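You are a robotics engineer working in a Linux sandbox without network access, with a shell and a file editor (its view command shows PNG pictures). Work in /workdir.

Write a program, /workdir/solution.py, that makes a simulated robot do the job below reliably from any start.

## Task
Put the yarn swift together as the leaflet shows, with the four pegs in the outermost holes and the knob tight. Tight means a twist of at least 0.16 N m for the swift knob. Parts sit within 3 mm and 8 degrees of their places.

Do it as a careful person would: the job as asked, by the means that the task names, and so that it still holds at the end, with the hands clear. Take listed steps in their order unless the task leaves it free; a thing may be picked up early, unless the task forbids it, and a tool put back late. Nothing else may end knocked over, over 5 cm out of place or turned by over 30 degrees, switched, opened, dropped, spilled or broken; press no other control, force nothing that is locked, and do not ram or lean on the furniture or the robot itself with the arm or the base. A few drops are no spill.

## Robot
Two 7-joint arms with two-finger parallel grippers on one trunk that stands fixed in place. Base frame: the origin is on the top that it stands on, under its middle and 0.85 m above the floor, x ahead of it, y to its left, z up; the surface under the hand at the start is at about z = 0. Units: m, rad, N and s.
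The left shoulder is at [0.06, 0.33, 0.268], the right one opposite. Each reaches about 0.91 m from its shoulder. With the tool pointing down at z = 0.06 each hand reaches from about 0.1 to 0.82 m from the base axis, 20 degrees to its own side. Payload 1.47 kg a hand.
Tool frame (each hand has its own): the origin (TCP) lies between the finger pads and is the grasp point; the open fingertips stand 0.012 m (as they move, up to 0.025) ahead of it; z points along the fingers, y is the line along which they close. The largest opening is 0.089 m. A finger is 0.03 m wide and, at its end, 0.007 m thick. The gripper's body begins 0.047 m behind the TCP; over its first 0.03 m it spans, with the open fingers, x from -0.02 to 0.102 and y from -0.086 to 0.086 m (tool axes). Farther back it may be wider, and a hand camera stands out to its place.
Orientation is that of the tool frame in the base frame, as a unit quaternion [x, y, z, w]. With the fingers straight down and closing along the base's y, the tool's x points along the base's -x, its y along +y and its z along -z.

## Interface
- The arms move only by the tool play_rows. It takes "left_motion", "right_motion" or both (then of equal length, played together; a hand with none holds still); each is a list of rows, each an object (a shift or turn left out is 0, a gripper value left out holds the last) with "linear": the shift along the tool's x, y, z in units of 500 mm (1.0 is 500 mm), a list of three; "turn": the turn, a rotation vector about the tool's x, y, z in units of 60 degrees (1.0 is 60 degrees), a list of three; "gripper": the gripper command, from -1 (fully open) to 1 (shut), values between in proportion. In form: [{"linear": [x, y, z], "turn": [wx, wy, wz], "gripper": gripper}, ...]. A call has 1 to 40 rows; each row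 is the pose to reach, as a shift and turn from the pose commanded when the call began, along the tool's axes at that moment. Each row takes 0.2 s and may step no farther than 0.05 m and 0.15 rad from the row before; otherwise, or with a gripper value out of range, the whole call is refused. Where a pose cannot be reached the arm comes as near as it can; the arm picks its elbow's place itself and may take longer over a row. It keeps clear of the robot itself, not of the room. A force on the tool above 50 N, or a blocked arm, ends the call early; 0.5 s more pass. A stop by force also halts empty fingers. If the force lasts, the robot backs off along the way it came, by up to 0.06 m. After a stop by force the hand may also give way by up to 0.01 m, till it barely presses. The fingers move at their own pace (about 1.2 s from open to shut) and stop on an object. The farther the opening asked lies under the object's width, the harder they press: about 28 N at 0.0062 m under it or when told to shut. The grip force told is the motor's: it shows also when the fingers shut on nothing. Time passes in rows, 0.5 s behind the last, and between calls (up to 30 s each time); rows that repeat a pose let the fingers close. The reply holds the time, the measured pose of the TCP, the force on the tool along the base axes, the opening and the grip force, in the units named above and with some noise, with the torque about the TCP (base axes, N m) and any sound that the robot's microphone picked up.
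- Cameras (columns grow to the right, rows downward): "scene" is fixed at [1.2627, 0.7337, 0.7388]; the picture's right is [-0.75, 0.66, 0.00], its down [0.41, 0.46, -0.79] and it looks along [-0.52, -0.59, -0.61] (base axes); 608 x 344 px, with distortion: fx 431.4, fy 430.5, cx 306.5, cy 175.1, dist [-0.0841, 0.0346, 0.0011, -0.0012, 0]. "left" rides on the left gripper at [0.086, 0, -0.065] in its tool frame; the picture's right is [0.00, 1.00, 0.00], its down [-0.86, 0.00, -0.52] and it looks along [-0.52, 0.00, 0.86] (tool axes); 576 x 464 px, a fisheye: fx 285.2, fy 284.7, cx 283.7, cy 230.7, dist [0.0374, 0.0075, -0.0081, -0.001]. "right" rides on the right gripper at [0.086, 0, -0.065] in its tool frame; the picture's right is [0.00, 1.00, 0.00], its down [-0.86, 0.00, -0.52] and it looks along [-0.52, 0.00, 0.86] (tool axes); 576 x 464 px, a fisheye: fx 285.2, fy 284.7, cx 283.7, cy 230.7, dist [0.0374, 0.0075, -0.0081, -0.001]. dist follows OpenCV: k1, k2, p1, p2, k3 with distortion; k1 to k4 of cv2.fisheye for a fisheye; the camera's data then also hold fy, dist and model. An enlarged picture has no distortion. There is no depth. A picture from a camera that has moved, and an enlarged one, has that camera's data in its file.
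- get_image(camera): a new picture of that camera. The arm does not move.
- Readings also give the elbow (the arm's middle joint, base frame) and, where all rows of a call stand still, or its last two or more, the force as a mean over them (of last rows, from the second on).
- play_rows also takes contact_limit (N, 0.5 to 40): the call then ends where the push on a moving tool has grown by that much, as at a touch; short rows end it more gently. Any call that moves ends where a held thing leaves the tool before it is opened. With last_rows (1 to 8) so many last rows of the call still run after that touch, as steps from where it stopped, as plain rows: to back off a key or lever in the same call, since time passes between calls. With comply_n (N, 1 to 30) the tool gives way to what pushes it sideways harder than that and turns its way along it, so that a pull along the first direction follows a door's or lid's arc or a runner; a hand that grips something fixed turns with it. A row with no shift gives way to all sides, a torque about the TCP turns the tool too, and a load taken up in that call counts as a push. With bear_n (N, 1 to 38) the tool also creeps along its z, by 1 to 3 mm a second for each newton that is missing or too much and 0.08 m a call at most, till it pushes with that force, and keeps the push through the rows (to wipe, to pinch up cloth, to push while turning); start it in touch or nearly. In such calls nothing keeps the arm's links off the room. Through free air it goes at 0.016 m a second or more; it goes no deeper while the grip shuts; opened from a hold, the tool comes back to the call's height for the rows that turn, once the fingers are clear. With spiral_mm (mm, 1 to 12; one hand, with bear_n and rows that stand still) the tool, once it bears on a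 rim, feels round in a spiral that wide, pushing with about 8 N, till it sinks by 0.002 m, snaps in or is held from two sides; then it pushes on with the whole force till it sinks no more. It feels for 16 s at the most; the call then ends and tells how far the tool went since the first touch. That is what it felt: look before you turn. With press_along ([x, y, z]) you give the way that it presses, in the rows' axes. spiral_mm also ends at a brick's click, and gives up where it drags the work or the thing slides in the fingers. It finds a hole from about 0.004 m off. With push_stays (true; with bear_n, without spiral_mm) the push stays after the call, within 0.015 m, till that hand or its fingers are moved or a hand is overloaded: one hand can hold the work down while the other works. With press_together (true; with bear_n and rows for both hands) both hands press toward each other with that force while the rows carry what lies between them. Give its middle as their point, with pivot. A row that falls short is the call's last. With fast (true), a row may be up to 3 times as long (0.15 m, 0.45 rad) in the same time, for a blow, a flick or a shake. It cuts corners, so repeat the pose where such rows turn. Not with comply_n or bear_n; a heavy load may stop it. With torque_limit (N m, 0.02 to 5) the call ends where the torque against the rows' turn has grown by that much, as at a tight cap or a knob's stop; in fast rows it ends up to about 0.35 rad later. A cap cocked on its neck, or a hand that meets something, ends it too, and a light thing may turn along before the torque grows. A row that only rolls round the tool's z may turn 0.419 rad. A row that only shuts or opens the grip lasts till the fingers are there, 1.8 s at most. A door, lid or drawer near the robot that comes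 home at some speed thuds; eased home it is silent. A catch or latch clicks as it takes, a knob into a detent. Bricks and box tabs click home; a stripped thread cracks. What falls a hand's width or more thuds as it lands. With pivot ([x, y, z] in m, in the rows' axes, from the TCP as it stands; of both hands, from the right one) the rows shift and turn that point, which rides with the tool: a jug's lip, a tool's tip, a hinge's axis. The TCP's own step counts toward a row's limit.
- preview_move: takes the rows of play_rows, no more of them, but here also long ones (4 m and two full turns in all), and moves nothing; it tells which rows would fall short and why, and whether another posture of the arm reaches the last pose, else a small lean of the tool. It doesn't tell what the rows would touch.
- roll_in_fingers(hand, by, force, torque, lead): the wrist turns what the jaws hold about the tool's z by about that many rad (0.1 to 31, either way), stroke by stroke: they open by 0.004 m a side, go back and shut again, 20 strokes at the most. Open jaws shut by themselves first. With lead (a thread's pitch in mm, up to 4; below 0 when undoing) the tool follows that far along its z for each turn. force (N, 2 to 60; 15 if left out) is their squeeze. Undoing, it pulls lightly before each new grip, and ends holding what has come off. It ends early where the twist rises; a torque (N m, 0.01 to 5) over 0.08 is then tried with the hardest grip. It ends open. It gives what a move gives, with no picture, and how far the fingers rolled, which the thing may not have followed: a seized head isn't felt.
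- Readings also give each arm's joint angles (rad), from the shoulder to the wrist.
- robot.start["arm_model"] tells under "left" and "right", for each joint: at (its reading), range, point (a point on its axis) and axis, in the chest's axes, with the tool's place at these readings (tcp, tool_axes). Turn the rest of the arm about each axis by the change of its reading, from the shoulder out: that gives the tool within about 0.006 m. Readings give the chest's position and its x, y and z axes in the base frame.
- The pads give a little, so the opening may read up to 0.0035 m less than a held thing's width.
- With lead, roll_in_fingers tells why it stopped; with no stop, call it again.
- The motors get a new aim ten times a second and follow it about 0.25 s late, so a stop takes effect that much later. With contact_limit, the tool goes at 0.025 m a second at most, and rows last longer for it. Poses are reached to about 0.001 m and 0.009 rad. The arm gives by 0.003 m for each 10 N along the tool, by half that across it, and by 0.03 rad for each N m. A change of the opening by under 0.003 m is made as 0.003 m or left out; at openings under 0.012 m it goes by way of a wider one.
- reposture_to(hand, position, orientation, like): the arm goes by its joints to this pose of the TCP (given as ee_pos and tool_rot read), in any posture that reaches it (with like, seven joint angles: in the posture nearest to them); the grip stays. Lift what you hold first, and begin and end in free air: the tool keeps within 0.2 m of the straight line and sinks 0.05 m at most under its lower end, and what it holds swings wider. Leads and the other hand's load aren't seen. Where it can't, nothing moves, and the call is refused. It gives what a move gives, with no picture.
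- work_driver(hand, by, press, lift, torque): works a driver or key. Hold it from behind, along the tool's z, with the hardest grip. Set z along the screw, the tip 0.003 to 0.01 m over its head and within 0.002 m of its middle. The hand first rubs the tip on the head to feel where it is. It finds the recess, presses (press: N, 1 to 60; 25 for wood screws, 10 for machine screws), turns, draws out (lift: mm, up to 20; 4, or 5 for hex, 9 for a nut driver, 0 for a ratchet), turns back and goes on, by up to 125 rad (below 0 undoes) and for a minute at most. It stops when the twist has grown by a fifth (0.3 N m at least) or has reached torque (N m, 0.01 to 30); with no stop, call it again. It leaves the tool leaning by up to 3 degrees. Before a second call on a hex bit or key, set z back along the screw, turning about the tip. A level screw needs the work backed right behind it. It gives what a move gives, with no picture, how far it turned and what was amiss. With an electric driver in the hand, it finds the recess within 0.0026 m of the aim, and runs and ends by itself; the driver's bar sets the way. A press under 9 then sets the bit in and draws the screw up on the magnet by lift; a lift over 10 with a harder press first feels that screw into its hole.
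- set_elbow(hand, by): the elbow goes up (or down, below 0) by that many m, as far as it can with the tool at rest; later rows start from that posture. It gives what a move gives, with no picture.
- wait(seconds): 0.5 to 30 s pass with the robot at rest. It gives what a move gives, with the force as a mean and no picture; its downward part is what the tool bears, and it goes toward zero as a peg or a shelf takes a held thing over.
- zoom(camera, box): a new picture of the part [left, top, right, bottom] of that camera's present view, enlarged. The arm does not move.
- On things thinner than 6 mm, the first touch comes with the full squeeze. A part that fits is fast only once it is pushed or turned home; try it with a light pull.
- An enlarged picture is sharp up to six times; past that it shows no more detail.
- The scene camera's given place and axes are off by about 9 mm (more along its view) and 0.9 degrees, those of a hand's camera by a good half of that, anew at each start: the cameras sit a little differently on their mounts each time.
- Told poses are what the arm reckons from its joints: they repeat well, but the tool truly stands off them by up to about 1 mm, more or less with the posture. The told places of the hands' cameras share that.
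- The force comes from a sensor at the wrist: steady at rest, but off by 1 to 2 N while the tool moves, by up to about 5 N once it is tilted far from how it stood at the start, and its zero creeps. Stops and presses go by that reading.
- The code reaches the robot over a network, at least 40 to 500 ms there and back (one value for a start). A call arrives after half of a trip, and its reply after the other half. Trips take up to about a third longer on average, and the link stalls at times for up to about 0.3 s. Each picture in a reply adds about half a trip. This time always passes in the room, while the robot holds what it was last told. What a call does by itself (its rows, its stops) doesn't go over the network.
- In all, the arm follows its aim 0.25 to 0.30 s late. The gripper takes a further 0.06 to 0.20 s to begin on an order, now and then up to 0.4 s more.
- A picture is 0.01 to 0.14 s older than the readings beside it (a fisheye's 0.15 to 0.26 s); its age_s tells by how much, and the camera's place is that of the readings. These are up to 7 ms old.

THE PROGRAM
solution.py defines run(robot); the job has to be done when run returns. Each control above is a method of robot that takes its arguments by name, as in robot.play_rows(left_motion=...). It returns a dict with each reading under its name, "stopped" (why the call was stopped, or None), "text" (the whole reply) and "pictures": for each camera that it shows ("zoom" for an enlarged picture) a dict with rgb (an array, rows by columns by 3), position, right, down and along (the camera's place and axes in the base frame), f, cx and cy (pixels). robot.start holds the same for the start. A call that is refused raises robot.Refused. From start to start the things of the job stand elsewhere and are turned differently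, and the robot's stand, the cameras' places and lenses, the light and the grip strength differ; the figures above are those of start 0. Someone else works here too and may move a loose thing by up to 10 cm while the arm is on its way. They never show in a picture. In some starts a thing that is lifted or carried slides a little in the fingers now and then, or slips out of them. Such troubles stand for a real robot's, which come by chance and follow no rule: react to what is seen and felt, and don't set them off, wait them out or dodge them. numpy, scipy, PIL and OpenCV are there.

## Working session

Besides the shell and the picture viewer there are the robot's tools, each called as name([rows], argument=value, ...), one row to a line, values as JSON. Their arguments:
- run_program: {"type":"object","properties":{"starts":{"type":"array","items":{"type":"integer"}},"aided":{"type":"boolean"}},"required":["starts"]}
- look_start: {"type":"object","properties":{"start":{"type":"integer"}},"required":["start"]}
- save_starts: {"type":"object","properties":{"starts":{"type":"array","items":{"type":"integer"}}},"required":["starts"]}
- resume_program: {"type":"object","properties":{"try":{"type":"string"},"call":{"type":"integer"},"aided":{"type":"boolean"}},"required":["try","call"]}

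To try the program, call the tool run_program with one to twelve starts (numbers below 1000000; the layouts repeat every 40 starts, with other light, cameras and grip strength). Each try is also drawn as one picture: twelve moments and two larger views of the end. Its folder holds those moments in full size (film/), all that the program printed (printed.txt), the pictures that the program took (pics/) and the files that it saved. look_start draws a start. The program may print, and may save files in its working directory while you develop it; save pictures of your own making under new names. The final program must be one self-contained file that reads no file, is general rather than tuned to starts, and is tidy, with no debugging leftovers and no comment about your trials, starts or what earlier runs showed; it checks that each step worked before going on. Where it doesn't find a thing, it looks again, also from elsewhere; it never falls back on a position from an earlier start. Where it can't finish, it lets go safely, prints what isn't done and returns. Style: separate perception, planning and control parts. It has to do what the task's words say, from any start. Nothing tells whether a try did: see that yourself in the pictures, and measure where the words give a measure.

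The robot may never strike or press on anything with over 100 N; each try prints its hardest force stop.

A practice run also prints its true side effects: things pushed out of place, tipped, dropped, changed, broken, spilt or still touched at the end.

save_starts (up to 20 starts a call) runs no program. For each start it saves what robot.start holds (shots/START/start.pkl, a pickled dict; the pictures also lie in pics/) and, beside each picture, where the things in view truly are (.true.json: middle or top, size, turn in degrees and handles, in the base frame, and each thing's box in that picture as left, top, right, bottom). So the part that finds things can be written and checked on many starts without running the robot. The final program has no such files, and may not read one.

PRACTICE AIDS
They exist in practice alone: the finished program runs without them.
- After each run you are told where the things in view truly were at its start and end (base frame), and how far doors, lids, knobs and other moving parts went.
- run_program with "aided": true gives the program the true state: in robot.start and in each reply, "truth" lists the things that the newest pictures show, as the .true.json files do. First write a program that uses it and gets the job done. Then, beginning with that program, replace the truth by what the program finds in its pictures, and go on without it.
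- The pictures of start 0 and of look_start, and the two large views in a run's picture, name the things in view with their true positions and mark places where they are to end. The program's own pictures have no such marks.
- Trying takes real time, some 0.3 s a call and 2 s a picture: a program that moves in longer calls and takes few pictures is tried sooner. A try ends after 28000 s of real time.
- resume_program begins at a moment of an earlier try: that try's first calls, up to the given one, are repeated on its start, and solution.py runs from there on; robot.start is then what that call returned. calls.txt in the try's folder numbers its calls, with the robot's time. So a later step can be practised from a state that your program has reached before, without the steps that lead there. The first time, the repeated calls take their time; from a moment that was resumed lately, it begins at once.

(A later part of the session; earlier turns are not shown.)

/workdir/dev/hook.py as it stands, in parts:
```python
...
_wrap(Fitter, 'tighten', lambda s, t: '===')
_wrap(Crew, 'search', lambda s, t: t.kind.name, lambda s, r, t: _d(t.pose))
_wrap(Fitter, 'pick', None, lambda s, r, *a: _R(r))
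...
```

```bash
cd /workdir && cat src/f_control.py
```

```text
# ======================================================================================
# Control: one hand
# ======================================================================================

class Trouble(Exception):
    """A step did not go as planned; the job looks again and tries anew."""


class Slipped(Exception):
    """The part has left the fingers."""


class Impossible(Exception):
    """The job cannot be finished."""


class Link:
    """The robot, with its newest readings."""

    def __init__(self, robot):
        self.robot, self.readings = robot, robot.start

    def call(self, name, **arguments):
        reply = getattr(self.robot, name)(**arguments)
        if 'left_ee_pos' in reply:
            self.readings = reply
        return reply


class Hand:
    def __init__(self, link, side):
        self.link, self.side = link, side
        self.lens = View(link.robot.start['pictures'][side])
        self.mount = inverse(self.tool) @ self.lens.pose
        self.calibrated = False
        self.thing, self.hold = None, None  # what the fingers hold, and its pose in the tool frame
        self.source = None                  # that thing's pose before, how far it was lifted, and in which posture

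    def reading(self, name):
        return np.array(self.link.readings[f'{self.side}_{name}'], float)

    @property
    def tool(self):
        return pose(self.reading('ee_pos'), Rotation.from_quat(self.reading('tool_rot')).as_matrix())

    @property
    def joints(self):
        return self.reading('joint angles')

    @property
    def opening(self):
        return float(np.clip(self.reading('width'), 0, FULL_OPENING))

    def spheres(self):
        """Spheres that cover the hand and its load, in the tool frame."""
        load = [part_spheres(self.thing.kind, self.hold)] if self.thing else []
        return np.concatenate([hand_spheres(self.opening), *load])

    def near(self, thing):
        """The corners of the thing that lie near the fingers."""
        return thing.hull()[length(thing.hull() - origin(self.tool)) < 0.125]

    def act(self, name, **arguments):
        """Makes a call that moves this hand and tells why it was stopped, if it was."""
        try:
            reply = self.link.call(name, **arguments)
        except self.link.robot.Refused as refusal:
            raise Trouble(f'{name} was refused: {refusal}') from None
        if self.thing:
            self.thing.pose = self.tool @ self.hold
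            if self.opening < self.thing.kind.width - 0.007 or 'left the tool' in (reply['stopped'] or ''):
                self.thing = None
                raise Slipped('the part slipped out of the fingers')
        return reply['stopped']

    def play(self, targets, **options):
        """Goes through these tool poses, a row for each."""
        rows = [{'linear': (origin(T) / 0.5).tolist(), 'turn': (rotation_vector(T) / np.radians(60)).tolist()}
                for T in inverse(self.tool) @ np.array(targets)]
        return self.act('play_rows', **{f'{self.side}_motion': rows}, **options)

    def slide(self, target, step=0.03, **options):
        """Goes straight to the tool pose, by at most that step in each row."""
        change = inverse(self.tool) @ target
        count = np.clip(np.ceil(max(length(origin(change)) / step, length(rotation_vector(change)) / 0.11)), 1, 40)
        return self.play(between(self.tool, target, int(count) + 1)[1:], **options)

    def move(self, target, step=0.03):
        """Slides through free air."""
        stopped = self.slide(target, step)
        if not stopped and length(origin(self.tool) - origin(target)) > 0.003:
            stopped = self.slide(target, step)
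        if stopped or length(origin(self.tool) - origin(target)) > 0.006:
            raise Trouble(f'the hand did not get there: {stopped}')

    def swing(self, target, posture):
        """Goes by the joints to the tool pose, in that posture."""
        stopped = self.act('reposture_to', hand=self.side, position=origin(target).tolist(), like=posture.tolist(),
                           orientation=Rotation.from_matrix(axes(target)).as_quat().tolist())
        if stopped:
            raise Trouble(f'the arm did not get there: {stopped}')

    def line_up(self, target, point=np.zeros(3), tolerance=0.0003):
        """Brings a point of the tool frame to its place in the target pose.

        The joints stick a little, but alike on like moves; so each try comes down from above and makes up for the last miss.
        """
        self.move(target)
        for _ in range(4):
            miss = origin(target @ pose(point)) - origin(self.tool @ pose(point))
            if length(level(miss)) < tolerance:
                break
            self.play([shifted(self.tool, miss + height * Z) for height in (0.004, 0.008, 0.008, 0.004, 0.0)])

    def spiral(self):
        """Presses straight down and feels round till the held part sinks, then pushes it on."""
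        down = axes(self.tool).T @ -Z
        self.act('play_rows', **{f'{self.side}_motion': [{}]}, bear_n=6, spiral_mm=4, press_along=down.tolist())

    def grip(self, opening):
        command = float(np.clip(1 - 2 * opening / FULL_OPENING, -1, 1))
        self.act('play_rows', **{f'{self.side}_motion': [{'gripper': command}]})

    def release(self):
        kind, self.thing = self.thing.kind, None
        self.grip(release_opening(kind))

    def draw_back(self):
        self.move(backed_off(self.tool, RETREAT), 0.01)
        self.rest()

    def roll(self, angle, torque):
        """Turns the knob between the fingers along its thread, and tells why that stopped."""
        lead = float(np.copysign(THREAD_LEAD, angle))
        return self.act('roll_in_fingers', hand=self.side, by=angle, force=15, torque=torque, lead=lead)

    def rest(self):
        """Lets the arm settle and tells the force on the tool."""
        self.act('wait', seconds=0.5)
        return self.reading('contact_force')

    def view(self, points=None):
        """A picture from where the hand stands, with the fingers still in it; enlarged round the points if there are any."""
        if points is None:
            picture = self.link.call('get_image', camera=self.side)['pictures'][self.side]
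            return View(picture, self.tool @ self.mount)
        self.lens.pose = self.tool @ self.mount
        size = np.array(self.lens.clear.shape[::-1])
        pixels = np.clip(self.lens.project(points), 0, size)
        half = np.clip(np.ptp(pixels, axis=0).max() / 2 + 12, 48, 180)
        centre = np.clip((pixels.min(0) + pixels.max(0)) / 2, half, size - half)
        box = [int(value) for value in (*(centre - half), *(centre + half))]
        picture = self.link.call('zoom', camera=self.side, box=box)['pictures']['zoom']
        return View(picture, self.tool @ self.mount)

    def look(self, points=None):
        """A view with the gripper masked."""
        return self.view(points).hide([place(self.tool, hull) for hull in gripper_hulls(self.opening)])

    def field_of_view(self):
        """A view in the tool frame, masked where the gripper and its load hide the room."""
        view = copy.deepcopy(self.lens)
        view.pose = self.mount
        return view.hide(gripper_hulls(self.opening) + [Thing(self.thing.kind, self.hold).hull()])

    def calibrate(self):
        """Finds how the camera sits on its mount, by the open fingers."""
        fingers = np.split(place(self.tool, OPEN_FINGERS.edges[:, 0]), 2)
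        mount = find_mount([self.view(points) for points in fingers], self.tool)
        if mount is not None:
            self.mount, self.calibrated = mount, True


# ======================================================================================
# Control: getting about and looking
# ======================================================================================

class Crew:
    """Both hands at the table: takes them from place to place and keeps the scene up to date by their cameras."""

    def __init__(self, robot):
        self.link = Link(robot)
        self.hands = {side: Hand(self.link, side) for side in SIDES}
        self.scene = Scene(pose(BOARD_SIZE[2] * Z))
        self.planner = Planner(robot.start, self.scene)
        self.working = None

    def joints(self):
        return {side: hand.joints for side, hand in self.hands.items()}

    def holder(self, thing):
        return next((hand for hand in self.hands.values() if hand.thing is thing), None)

    def bias(self):
        """The cost of using each hand; changing hands takes time."""
        return {side: 3.0 * (self.working not in (None, side)) for side in SIDES}

    def route(self, hand, reach):
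        """The way for the hand; a load that is boxed in is first taken aside."""
        route = self.planner.route(hand.tool, hand.joints, reach, hand.spheres(), [hand.thing])
        if route.cost > RISKY and hand.thing:
            step = self.planner.sidestep(hand.side, hand.tool, hand.joints, hand.spheres(), [hand.thing])
            if step:
                hand.move(step.tool, 0.01)
                route = self.planner.route(hand.tool, hand.joints, reach, hand.spheres(), [hand.thing])
        return route

    def make_room(self, hand, route):
        """Gets the other arm out of the way of this one."""
        self.working, other = hand.side, self.hands[SIDES[hand.side == 'left']]
        if self.planner.arm_gap(hand.side, route.postures, hand.spheres(), other.joints[None])[0] < 0.09:
            self.travel(self.planner.parking(other.side, other.joints, route.postures, hand.spheres()), busy=False)

    def travel(self, reach, busy=True, risk=COLLISION):
        """Takes a hand to a tool pose, by a route that costs less than the risk; a busy hand has the right of way."""
        if reach is None:
            raise Trouble('there is no way to get there')
        hand = self.hands[reach.side]
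        try:
            route = self.route(hand, reach)
            if route.cost >= risk:
                raise Trouble('there is no safe way to get there')
            if busy:
                self.make_room(hand, route)
            if route.over:
                if length(origin(route.rise.tool) - origin(hand.tool)) > 0.002:
                    hand.move(route.rise.tool)
                    if np.abs(hand.joints - route.rise.posture).max() > 0.5:
                        return self.travel(reach, busy, risk)
                hand.swing(route.over.tool, route.over.posture)
            if not route.over or route.over.tool is not reach.tool:
                hand.move(reach.tool)
        except Trouble:
            self.planner.shunned[hand.side].append(reach.posture)
            raise
        return hand

    def go_and_see(self, target, distance, avoid=(), subject=None, sides=SIDES):
        """Takes the handiest camera to that distance over the target, and returns its hand."""
        options = [self.planner.viewpoint(target, distance, hand.side, hand.joints, hand.mount, avoid, subject)
                   for hand in self.hands.values() if hand.side in sides and not hand.thing]
        bias = self.bias()
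        best = min(filter(None, options), key=lambda reach: reach.cost + bias[reach.side], default=None)
        hand = self.travel(best, risk=RISKY)
        if hand.opening < FULL_OPENING - 0.002:
            hand.grip(FULL_OPENING)
        hand.rest()
        if not hand.calibrated:
            hand.calibrate()
        return hand

    def watch(self, hand, thing, points=None):
        """An enlarged view of the thing, or of these points of it, with all masked that may hide it."""
        return self.scene.mask(hand.look(thing.hull() if points is None else points), thing)

    def measure(self, hand, thing, spread, points=None):
        """Fits a thing that has moved by about the spread, in its own axes, and keeps the pose if it is good."""
        view = self.watch(hand, thing, points)
        found = fit([view], shape_at(thing.kind, thing.pose), thing.pose, spread, axes(thing.pose))
        if found.good:
            thing.pose = found.pose
        return found

    def measure_hold(self, hand):
        """Finds how the part sits in the fingers; False if the picture shows it neither so nor as it was."""
        thing = hand.thing
        found = fit_held(thing.kind, hand.look(hand.near(thing)), thing.pose)
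        if found.good:
            thing.pose, hand.hold = found.pose, inverse(hand.tool) @ found.pose
        return found.support > FAIR_SUPPORT or found.hidden

    def measure_cross(self, hand, arm):
        """Finds how an arm on the spindle has turned, and with it the rest of the cross; False if it is not seen."""
        cross = self.scene.cross()
        found = fit_turned(self.scene.mask(hand.look(), arm, [thing for thing in cross if thing.kind in ARMS]), arm)
        if found.support > FAIR_SUPPORT:
            change = found.pose @ inverse(arm.pose)
            for thing in cross:
                thing.pose = change @ thing.pose
        return found.support > FAIR_SUPPORT

    def check_swift(self):
        """Looks anew from above at where the foot stands, and at how the cross has turned on it."""
        foot, = self.scene.of(FOOT)
        before = origin(foot.pose)
        hand = self.go_and_see(before, 0.34)
        if self.measure(hand, foot, [0.003, 0.003, 0.0007, 0, 0, 0]).support < FAIR_SUPPORT:
            hand = self.search(foot)
        for thing in self.scene.fitted:
            thing.pose = shifted(thing.pose, level(origin(foot.pose) - before))
        if self.scene.cross():
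            self.measure_cross(hand, self.scene.cross()[0])

    def spot(self, hand, overview, kind, rough):
        """Yields the things of this kind that the scene does not have yet: guessed in the overview, proved enlarged."""
        cast = red_cast(overview, self.scene.board)
        for guess in rough:
            thing = Thing(kind, guess)
            if self.scene.is_taken(thing):
                continue
            around = origin(guess) + (thing.hull() - origin(guess)) * (1.8 if kind in (WASHER, KNOB) else 1.15)
            view = self.scene.mask(copy.deepcopy(overview) if kind in ARMS else hand.look(around), thing)
            found = settle_pose(kind, view, guess, 0.008 if kind is PEG else 0.005)
            thing.pose = found.pose
            if found.support > SURE_SUPPORT and shows(view, thing, cast) and not self.scene.is_taken(thing):
                yield thing

    def find_the_board(self):
        """Finds the board roughly in the first pictures and exactly from above, or else by looks round the table."""
        rough = find_board([View(self.link.robot.start['pictures']['scene'])] + [hand.look() for hand in self.hands.values()])
        looks = [(0.5 * heading(angle), 0.5) for angle in np.radians([0, -40, 40, -75, 75])]
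        if rough is not None:
            self.scene.board, self.scene.racks = rough, [unseen_room(rough)]
            looks.insert(0, (origin(rough), 0.34))
        for target, distance in looks:
            with contextlib.suppress(Trouble):
                found = fit_board(self.go_and_see(target, distance).look(), rough)
                if found.support > FAIR_SUPPORT and not found.hidden:
                    self.scene.board = found.pose
                    return
        raise Impossible('the board with the kit was not found')

    def stations(self, near):
        """Points over the board and then round it to look down on, those near the given point first."""
        over, around = (place(self.scene.board, lattice(along, across, [0.0]))
                        for along, across in (([0.0, -0.2, 0.2], [0.0]), ([0.0, -0.33, 0.33], [-0.17, 0.17])))
        return [point for group in (over, around) for point in group[np.argsort(length(group - near))]]

    def tour(self, stations, distance):
        """Yields a hand and its view from over each station that one can reach."""
        eyes = []
        for station in stations:
            try:
                hand = self.go_and_see(station, distance, eyes)
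            except Trouble:
                continue
            eyes.append(origin(hand.tool @ hand.mount))
            yield hand, hand.look()

    def survey(self):
        """Finds the whole kit."""
        self.find_the_board()
        scene, notches = self.scene, {}
        wanted = {FOOT: 1, PEG: 4, LOWER_ARM: 2, WASHER: 2, KNOB: 1}
        scene.racks = [unseen_room(scene.board)]
        for hand, overview in self.tour(self.stations(origin(scene.board)), 0.34):
            if not scene.things:
                scene.board = fit_board(overview, scene.board).pose
            for kind in wanted:
                scene.racks = racks_under(scene.of(PEG), scene.board)
                rough = guesses(kind, [overview], scene) if wanted[kind] else []
                for thing in itertools.islice(self.spot(hand, overview, kind, rough), wanted[kind]):
                    if kind in ARMS:
                        notches[thing] = notch_evidence([hand.look(place(thing.pose, ring(0.03, 0.0)))], thing.pose)
                    scene.things.append(thing)
                    wanted[kind] -= 1
            if not any(wanted.values()):
                min(notches, key=notches.get).kind = UPPER_ARM
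                return
            scene.racks = [unseen_room(scene.board)]
        raise Impossible('not found: ' + ', '.join(kind.name for kind in wanted if wanted[kind]))

    def search(self, thing, likely=()):
        """Finds a thing that is not where it was, from over its last place first; returns the hand that sees it."""
        last = level(origin(thing.pose))
        self.scene.things.remove(thing)
        for hand, overview in self.tour([last, *self.stations(last)], 0.32):
            for found in self.spot(hand, overview, thing.kind, [*likely, *stray_guesses(thing.kind, overview, self.scene)]):
                thing.pose = found.pose
                self.scene.things.append(thing)
                return hand
        raise Impossible(f'the {thing.kind.name} was lost')
```

```bash
cd /workdir && sed -i "s/_wrap(Crew, 'search', lambda s, t: t.kind.name, lambda s, r, t: _d(t.pose))/_wrap(Crew, 'search', lambda s, t, *a: t.kind.name, lambda s, r, t, *a: _d(t.pose))/" dev/hook.py && cat dev/lg.sh && W=170 sh dev/lg.sh 024_start46 | awk '$1>=215' | head -60; echo; W=150 sh dev/lg.sh 024_start46 | awk '$1>=81 && $1<=168' | head -60
```

```text
# usage: lg.sh [run-glob] ; prints the log of the newest matching run
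d=$(ls -d /workdir/runs/*${1} | tail -1); echo $d; cut -c1-${W:-170} $d/log.txt
  217      . play r [0.3319, -0.2366, 0.1124] F [0.6, 0.1, -1.2] w 0.0301   
  217    lower -> short 0.2
  222     f112 p50 notch down sup 0.98 (327.5 -237.8 73.6) yaw -157.7 tilt 0.2 d [-0.   0.  -0.5] err [-0.5  0.2 -0.4]
  222     f113 p50 notch down sup 0.99 (327.6 -237.7 73.7) yaw -157.7 tilt 0.2 d [-0.   0.  -9.4] err [-0.4  0.3 -0.3]
  222     f114 p50 notch down sup 0.30 (327.6 -236.5 85.3) yaw -158.0 tilt 0.8 d [ 0.   1.3 -6.7] err [-0.4  1.5 11.3]
  222     f115 p50 notch down sup 0.38 (326.1 -236.3 89.4) yaw -157.6 tilt 0.8 d [ -1.5   1.5 -11.7] err [-1.9  1.7 15.4]
  222     f116 p50 notch down sup 0.24 (326.9 -234.3 101.7) yaw -157.7 tilt 0.2 d [-0.7  3.5 -8.4] err [-1.1  3.7 27.7]
  222     f117 p50 notch down sup 0.11 (327.7 -237.7 109.8) yaw -154.8 tilt 0.3 d [ 0.1  0.  -9.2] err [-0.3  0.3 35.8]
  222   find_on_seat -> True True [-0.04  0.01 -0.49]
  222  install === washer (460.8 -286.6 13.2) yaw 0.0 tilt 0.0
  222   pick -> r (467 -286 34) yaw -172 lean 0 cost 6.2 q [-1.45  0.31  1.57  2.42 -0.45  0.77  0.31]
  222     pick -> r (467 -286 34) yaw -172 lean 0 cost 6.2 q [-1.45  0.31  1.57  2.42 -0.45  0.77  0.31]
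  222     route -> cost 1.5 z 0.25/0.25 to (467 -286 104) yaw -172 lean 0
  239      . repo r [0.4668, -0.2858, 0.2495] F [-0.1, 0.0, 0.1] w 0.0375  dq 0.03  
  244      f118 p51 washer sup 1.00 (460.7 -285.7 13.5) yaw 0.0 tilt 0.0 d [-0.1  0.9  0.3] err [-0.3  0.3 -0.5]
  245    line_up -> [ 0.05  0.11 -0.6 ]
  250     . play r [0.4669, -0.2847, 0.0344] F [0.5, 0.2, 0.0] w 0.0468   
  250     f119 p52 washer sup 0.98 (460.6 -285.7 13.7) yaw 0.0 tilt 0.2 d [-0.1  0.   0.1] err [-0.4  0.3 -0.3]
  255      f120 p53 washer sup 0.92 (460.8 -285.7 43.6) yaw -172.5 tilt 0.3 d [ 0.  -0.1  0.1] err [-0.2 -0.7 -0.4]
  255      f121 p53 washer sup 0.92 (460.8 -285.7 43.6) yaw -172.5 tilt 0.3 d [ 0.  -0.1  0.1] err [-0.2 -0.7 -0.4]
  255    measure_hold -> hold [-6.01  0.06 20.75] pitch -0.1
  255    put -> r (333 -235 111) yaw -158 lean -0 cost 2.9 q [ 1.09 -0.72 -0.74  2.73 -0.53  1.05  0.38]
  255    lookout -> [ 0.  0. 37.]
  255    route -> cost 1.8 z 0.36/0.36 to (333 -235 148) yaw -158 lean -0
  258    route -> cost 1.2 z 0.36/0.17 to (333 -235 148) yaw -158 lean -0
  258    REFUSED reposture_to it found no way there; nothing moved
  258   put !! Trouble reposture_to was refused: it found no way there; nothing moved
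  258    put -> r (330 -243 111) yaw -248 lean -0 cost 3.2 q [ 0.9  -0.67 -0.58  2.76 -0.42  1.    1.83]
  258    lookout -> [ 0.  0. 37.]
  258    route -> cost 1.1 z 0.36/0.17 to (330 -243 148) yaw -248 lean -0
  258    REFUSED reposture_to it found no way there; nothing moved
  258   put !! Trouble reposture_to was refused: it found no way there; nothing moved
  258   put_back 
  258    route -> cost 0.9 z 0.36/0.17 to (466 -285 64) yaw -173 lean 0
  261     . repo r [0.4665, -0.2844, 0.1694] F [0.7, -0.1, -0.3] w 0.0341  dq 0.02  
  264    line_up -> [-0.1   0.25 -0.42]
  272      . play r [0.467, -0.2844, 0.0348] F [0.2, 0.1, 0.3] w 0.0341   
  272    lower -> short 0.4
  276  install !! TypeError <lambda>() takes 2 positional arguments but 3 were given
  276  Traceback (most recent call last):
  File "solution.py", line 2277, in run
    try: _run(robot)
         ~~~~^^^^^^^
  File "solution.py", line 2199, in run
    job.do()
    ~~~~~~^^
  File "solution.py", line 2180, in do
    self.step(thing, seat)
    ~~~~~~~~~^^^^^^^^^^^^^
  File "solution.py", line 2137, in step
    self.fitter.install(thing, seat)
    ~~~~~~~~~~~~~~~~~~~^^^^^^^^^^^^^
  File "solution.py", line 2251, in g
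    try: r = f(self, *a, **k)
             ~^^^^^^^^^^^^^^^
  File "solution.py", line 2081, in install
    self.take_stock(thing, seat)
    ~~~~~~~~~~~~~~~^^^^^^^^^^^^^
  File "solution.py", line 2070, in take_stock
    self.crew.search(thing, [seat.pose])

   81     f80 p37 washer sup 1.00 (327.5 -238.3 59.0) yaw -22.5 tilt 0.4 d [0.3 0.1 0.1] err [-0.5 -0.3 -0. ]
   81     f81 p37 washer sup 1.00 (327.5 -238.3 59.0) yaw -22.5 tilt 0.5 d [ 0.3  0.1 -8.9] err [-0.5 -0.3  0. ]
   81     f82 p37 washer sup 1.00 (327.5 -238.3 59.1) yaw -22.5 tilt 0.5 d [  0.2   0.1 -17.9] err [-0.5 -0.3  0.1]
   81     f83 p37 washer sup 0.52 (327.1 -238.1 69.4) yaw -22.5 tilt 0.1 d [ -0.2   0.2 -16.5] err [-0.9 -0.1 10.4]
   81     f84 p37 washer sup 0.19 (326.8 -239.7 98.8) yaw -22.5 tilt 0.3 d [-0.5 -1.4  3.9] err [-1.2 -1.7 39.8]
   81     f85 p37 washer sup 0.20 (327.8 -237.6 114.9) yaw -22.5 tilt 0.1 d [ 0.5  0.7 11. ] err [-0.2  0.4 55.9]
   81     f86 p37 washer sup 0.22 (327.7 -237.5 115.0) yaw -22.5 tilt 0.1 d [0.4 0.8 2.1] err [-0.3  0.5 56. ]
   81   find_on_seat -> True True [0.28 0.05 0.08]
   81  install === arm with the notch up (190.6 -236.4 19.2) yaw -45.0 tilt 0.0
   81   pick -> l (191 -236 35) yaw -45 lean 0 cost 11.1 q [ 0.93  0.56  0.49  1.72 -0.31  0.94 -2.38]
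   81     pick -> l (191 -236 35) yaw -45 lean 0 cost 11.1 q [ 0.93  0.56  0.49  1.72 -0.31  0.94 -2.38]
   81     route -> cost -0.8 straight to (191 -236 105) yaw -45 lean 0
  111      f87 p38 e notch up sup 1.00 (189.4 -234.7 19.3) yaw -45.1 tilt 0.0 d [-1.3  1.7  0.1] err [-0.6  0.3  0.3]
  118    line_up -> [ 0.52 -0.1  -0.54]
  122     . play l [0.1894, -0.2345, 0.0351] F [0.4, 0.1, 0.1] w 0.0425   
  122     f88 p39 e notch up sup 1.00 (189.3 -234.4 19.3) yaw -45.1 tilt 0.0 d [-0.   0.3  0.1] err [-0.7  0.6  0.3]
  127      f89 p40 e notch up sup 1.00 (189.5 -234.8 48.8) yaw -45.1 tilt 0.1 d [ 0. -0. -0.] err [-0.5  0.2 -0.2]
  127      f90 p40 e notch up sup 1.00 (189.5 -234.8 48.8) yaw -45.1 tilt 0.1 d [ 0. -0. -0.] err [-0.5  0.2 -0.2]
  127    measure_hold -> hold [ 0.12 -0.   15.69] pitch -0.2
  127    put -> l (327 -238 91) yaw -247 lean -0 cost 2.4 q [ 0.84  0.64  0.41  1.4  -0.26  1.15  0.1 ]
  127    lookout -> [-69.25 -28.8   78.  ]
  127    route -> cost 9.8 z 0.36/0.36 to (258 -267 169) yaw -247 lean -0
  127    parking -> r (370 -443 370) yaw -180 lean 0 cost 17.3 q [ 0.27 -0.56 -0.44  2.09 -0.23  1.57 -0.1 ]
  127    route -> cost 0.0 z 0.37/0.37 to (370 -443 370) yaw -180 lean 0
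  132     . repo r [0.3699, -0.443, 0.3704] F [0.2, 0.2, -0.1] w 0.0887  dq 0.01  
  135    route -> cost 11.2 z 0.36/0.36 to (258 -267 169) yaw -247 lean -0
  135    parking -> r (370 -443 370) yaw -180 lean 0 cost 16.6 q [ 0.27 -0.56 -0.44  2.09 -0.23  1.57 -0.1 ]
  135    route -> cost -1.0 straight to (370 -443 370) yaw -180 lean 0
  140     . repo l [0.2379, -0.2345, 0.3538] F [-1.3, 11.4, -1.0] w 0.0744  dq 1.19 stopped (right hand): the arm was blocked; the commanded pos the r
  140   put !! Trouble the arm did not get there: stopped (right hand): the arm was blocked; the commanded pose is now the measured one
  140    put -> l (327 -238 91) yaw -67 lean -0 cost 3.0 q [ 0.56  0.78  0.84  1.39 -0.59  1.23 -2.87]
  140    lookout -> [69.25 28.8  78.  ]
  140    route -> cost 18.9 z 0.36/0.36 to (397 -210 169) yaw -67 lean -0
  140    parking -> r (370 -443 370) yaw -135 lean 0 cost 10.5 q [ 0.33 -0.57 -0.47  2.09 -0.25  1.58 -0.86]
  140    route -> cost 0.0 z 0.37/0.37 to (370 -443 370) yaw -135 lean 0
  142     . repo r [0.3698, -0.4427, 0.3697] F [0.1, 0.2, -0.1] w 0.0887  dq 0.01  the right upper arm leant on something, up to 13 N
  143     . play l [0.2393, -0.2342, 0.3589] F [0.0, 8.9, -2.2] w 0.0728   the right upper arm leant on something, up to 10 N
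  147     . repo l [0.3888, -0.1976, 0.3595] F [0.0, -0.5, -2.0] w 0.0301  dq 0.09  the right upper arm leant on something, up to 8 N
  150      f91 p41 e notch up sup 0.17 (396.7 -208.3 154.6) yaw -67.2 tilt 2.5 d [ 0.  -0.2  0.4] err [  9.7 -25.3   0.6]
  150      f92 p41 e notch up sup 0.47 (398.5 -212.0 151.9) yaw -67.3 tilt 5.4 d [ 1.8 -3.9 -2.3] err [ 11.5 -29.   -2.1]
  150      f93 p41 e notch up sup 0.54 (400.6 -217.4 150.7) yaw -67.3 tilt 6.0 d [ 0.5 -1.  -3.5] err [ 13.6 -34.4  -3.3]
  150      f94 p41 e notch up sup 0.86 (386.5 -183.6 154.3) yaw -67.3 tilt 5.7 d [-6.8 16.2  0. ] err [-0.5 -0.6  0.3]
  150      f95 p41 e notch up sup 0.56 (399.5 -214.7 151.4) yaw -67.3 tilt 5.8 d [  2.9  -6.6 -11.8] err [ 12.5 -31.7  -2.6]
  150      f96 p41 e notch up sup 0.39 (392.3 -199.1 149.7) yaw -67.5 tilt 6.9 d [-4.3  9.   4.5] err [  5.3 -16.1  -4.3]
  150    measure_hold -> hold [26.67  0.02 15.59] pitch -5.8
  150     f97 p42 foot sup 0.97 (327.1 -238.2 8.9) yaw 0.0 tilt 0.0 d [-0.2  0.1 -0. ] err [ 0.1 -0.2 -0.1]
  154    line_up -> [-0.05 -0.05 -0.11]
  164      . play l [0.3368, -0.2616, 0.0934] F [0.4, 0.1, -1.6] w 0.0301   
  164    lower -> short -0.2
  168     f98 p43 e notch up sup 0.97 (326.7 -238.3 74.2) yaw -67.8 tilt 0.3 d [-0.4 -0.   0.3] err [-0.3  0.7  0.2]
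  168     f99 p43 e notch up sup 0.97 (326.7 -238.2 74.3) yaw -67.8 tilt 0.3 d [-0.4  0.  -8.6] err [-0.3  0.8  0.3]
  168     f100 p43 e notch up sup 0.32 (328.5 -237.9 89.4) yaw -67.8 tilt 0.1 d [ 1.4  0.3 -2.5] err [ 1.5  1.1 15.4]
  168     f101 p43 e notch up sup 0.30 (328.6 -237.7 90.4) yaw -67.9 tilt 0.4 d [  1.5   0.5 -10.5] err [ 1.6  1.3 16.4]
  168     f102 p43 e notch up sup 0.22 (330.1 -237.0 104.0) yaw -67.8 tilt 0.2 d [ 3.   1.2 -5.9] err [ 3.1  2.  30. ]
  168     f103 p43 e notch up sup 0.24 (330.1 -237.0 104.2) yaw -67.8 tilt 0.2 d [  3.    1.3 -14.7] err [ 3.1  2.  30.2]
  168   find_on_seat -> True True [-0.42 -0.02  0.31]
  168  install === arm with the notch down (290.9 -418.8 19.2) yaw 135.0 tilt 0.0
  168   pick -> r (294 -422 48) yaw -225 lean -15 cost 9.9 q [ 0.11 -0.37 -0.58  2.68 -0.12  1.03  0.45]
  168     pick -> r (294 -422 48) yaw -225 lean -15 cost 9.9 q [ 0.11 -0.37 -0.58  2.68 -0.12  1.03  0.45]
  168     route -> cost 0.0 z 0.37/0.12 to (307 -435 115) yaw -225 lean -15
```

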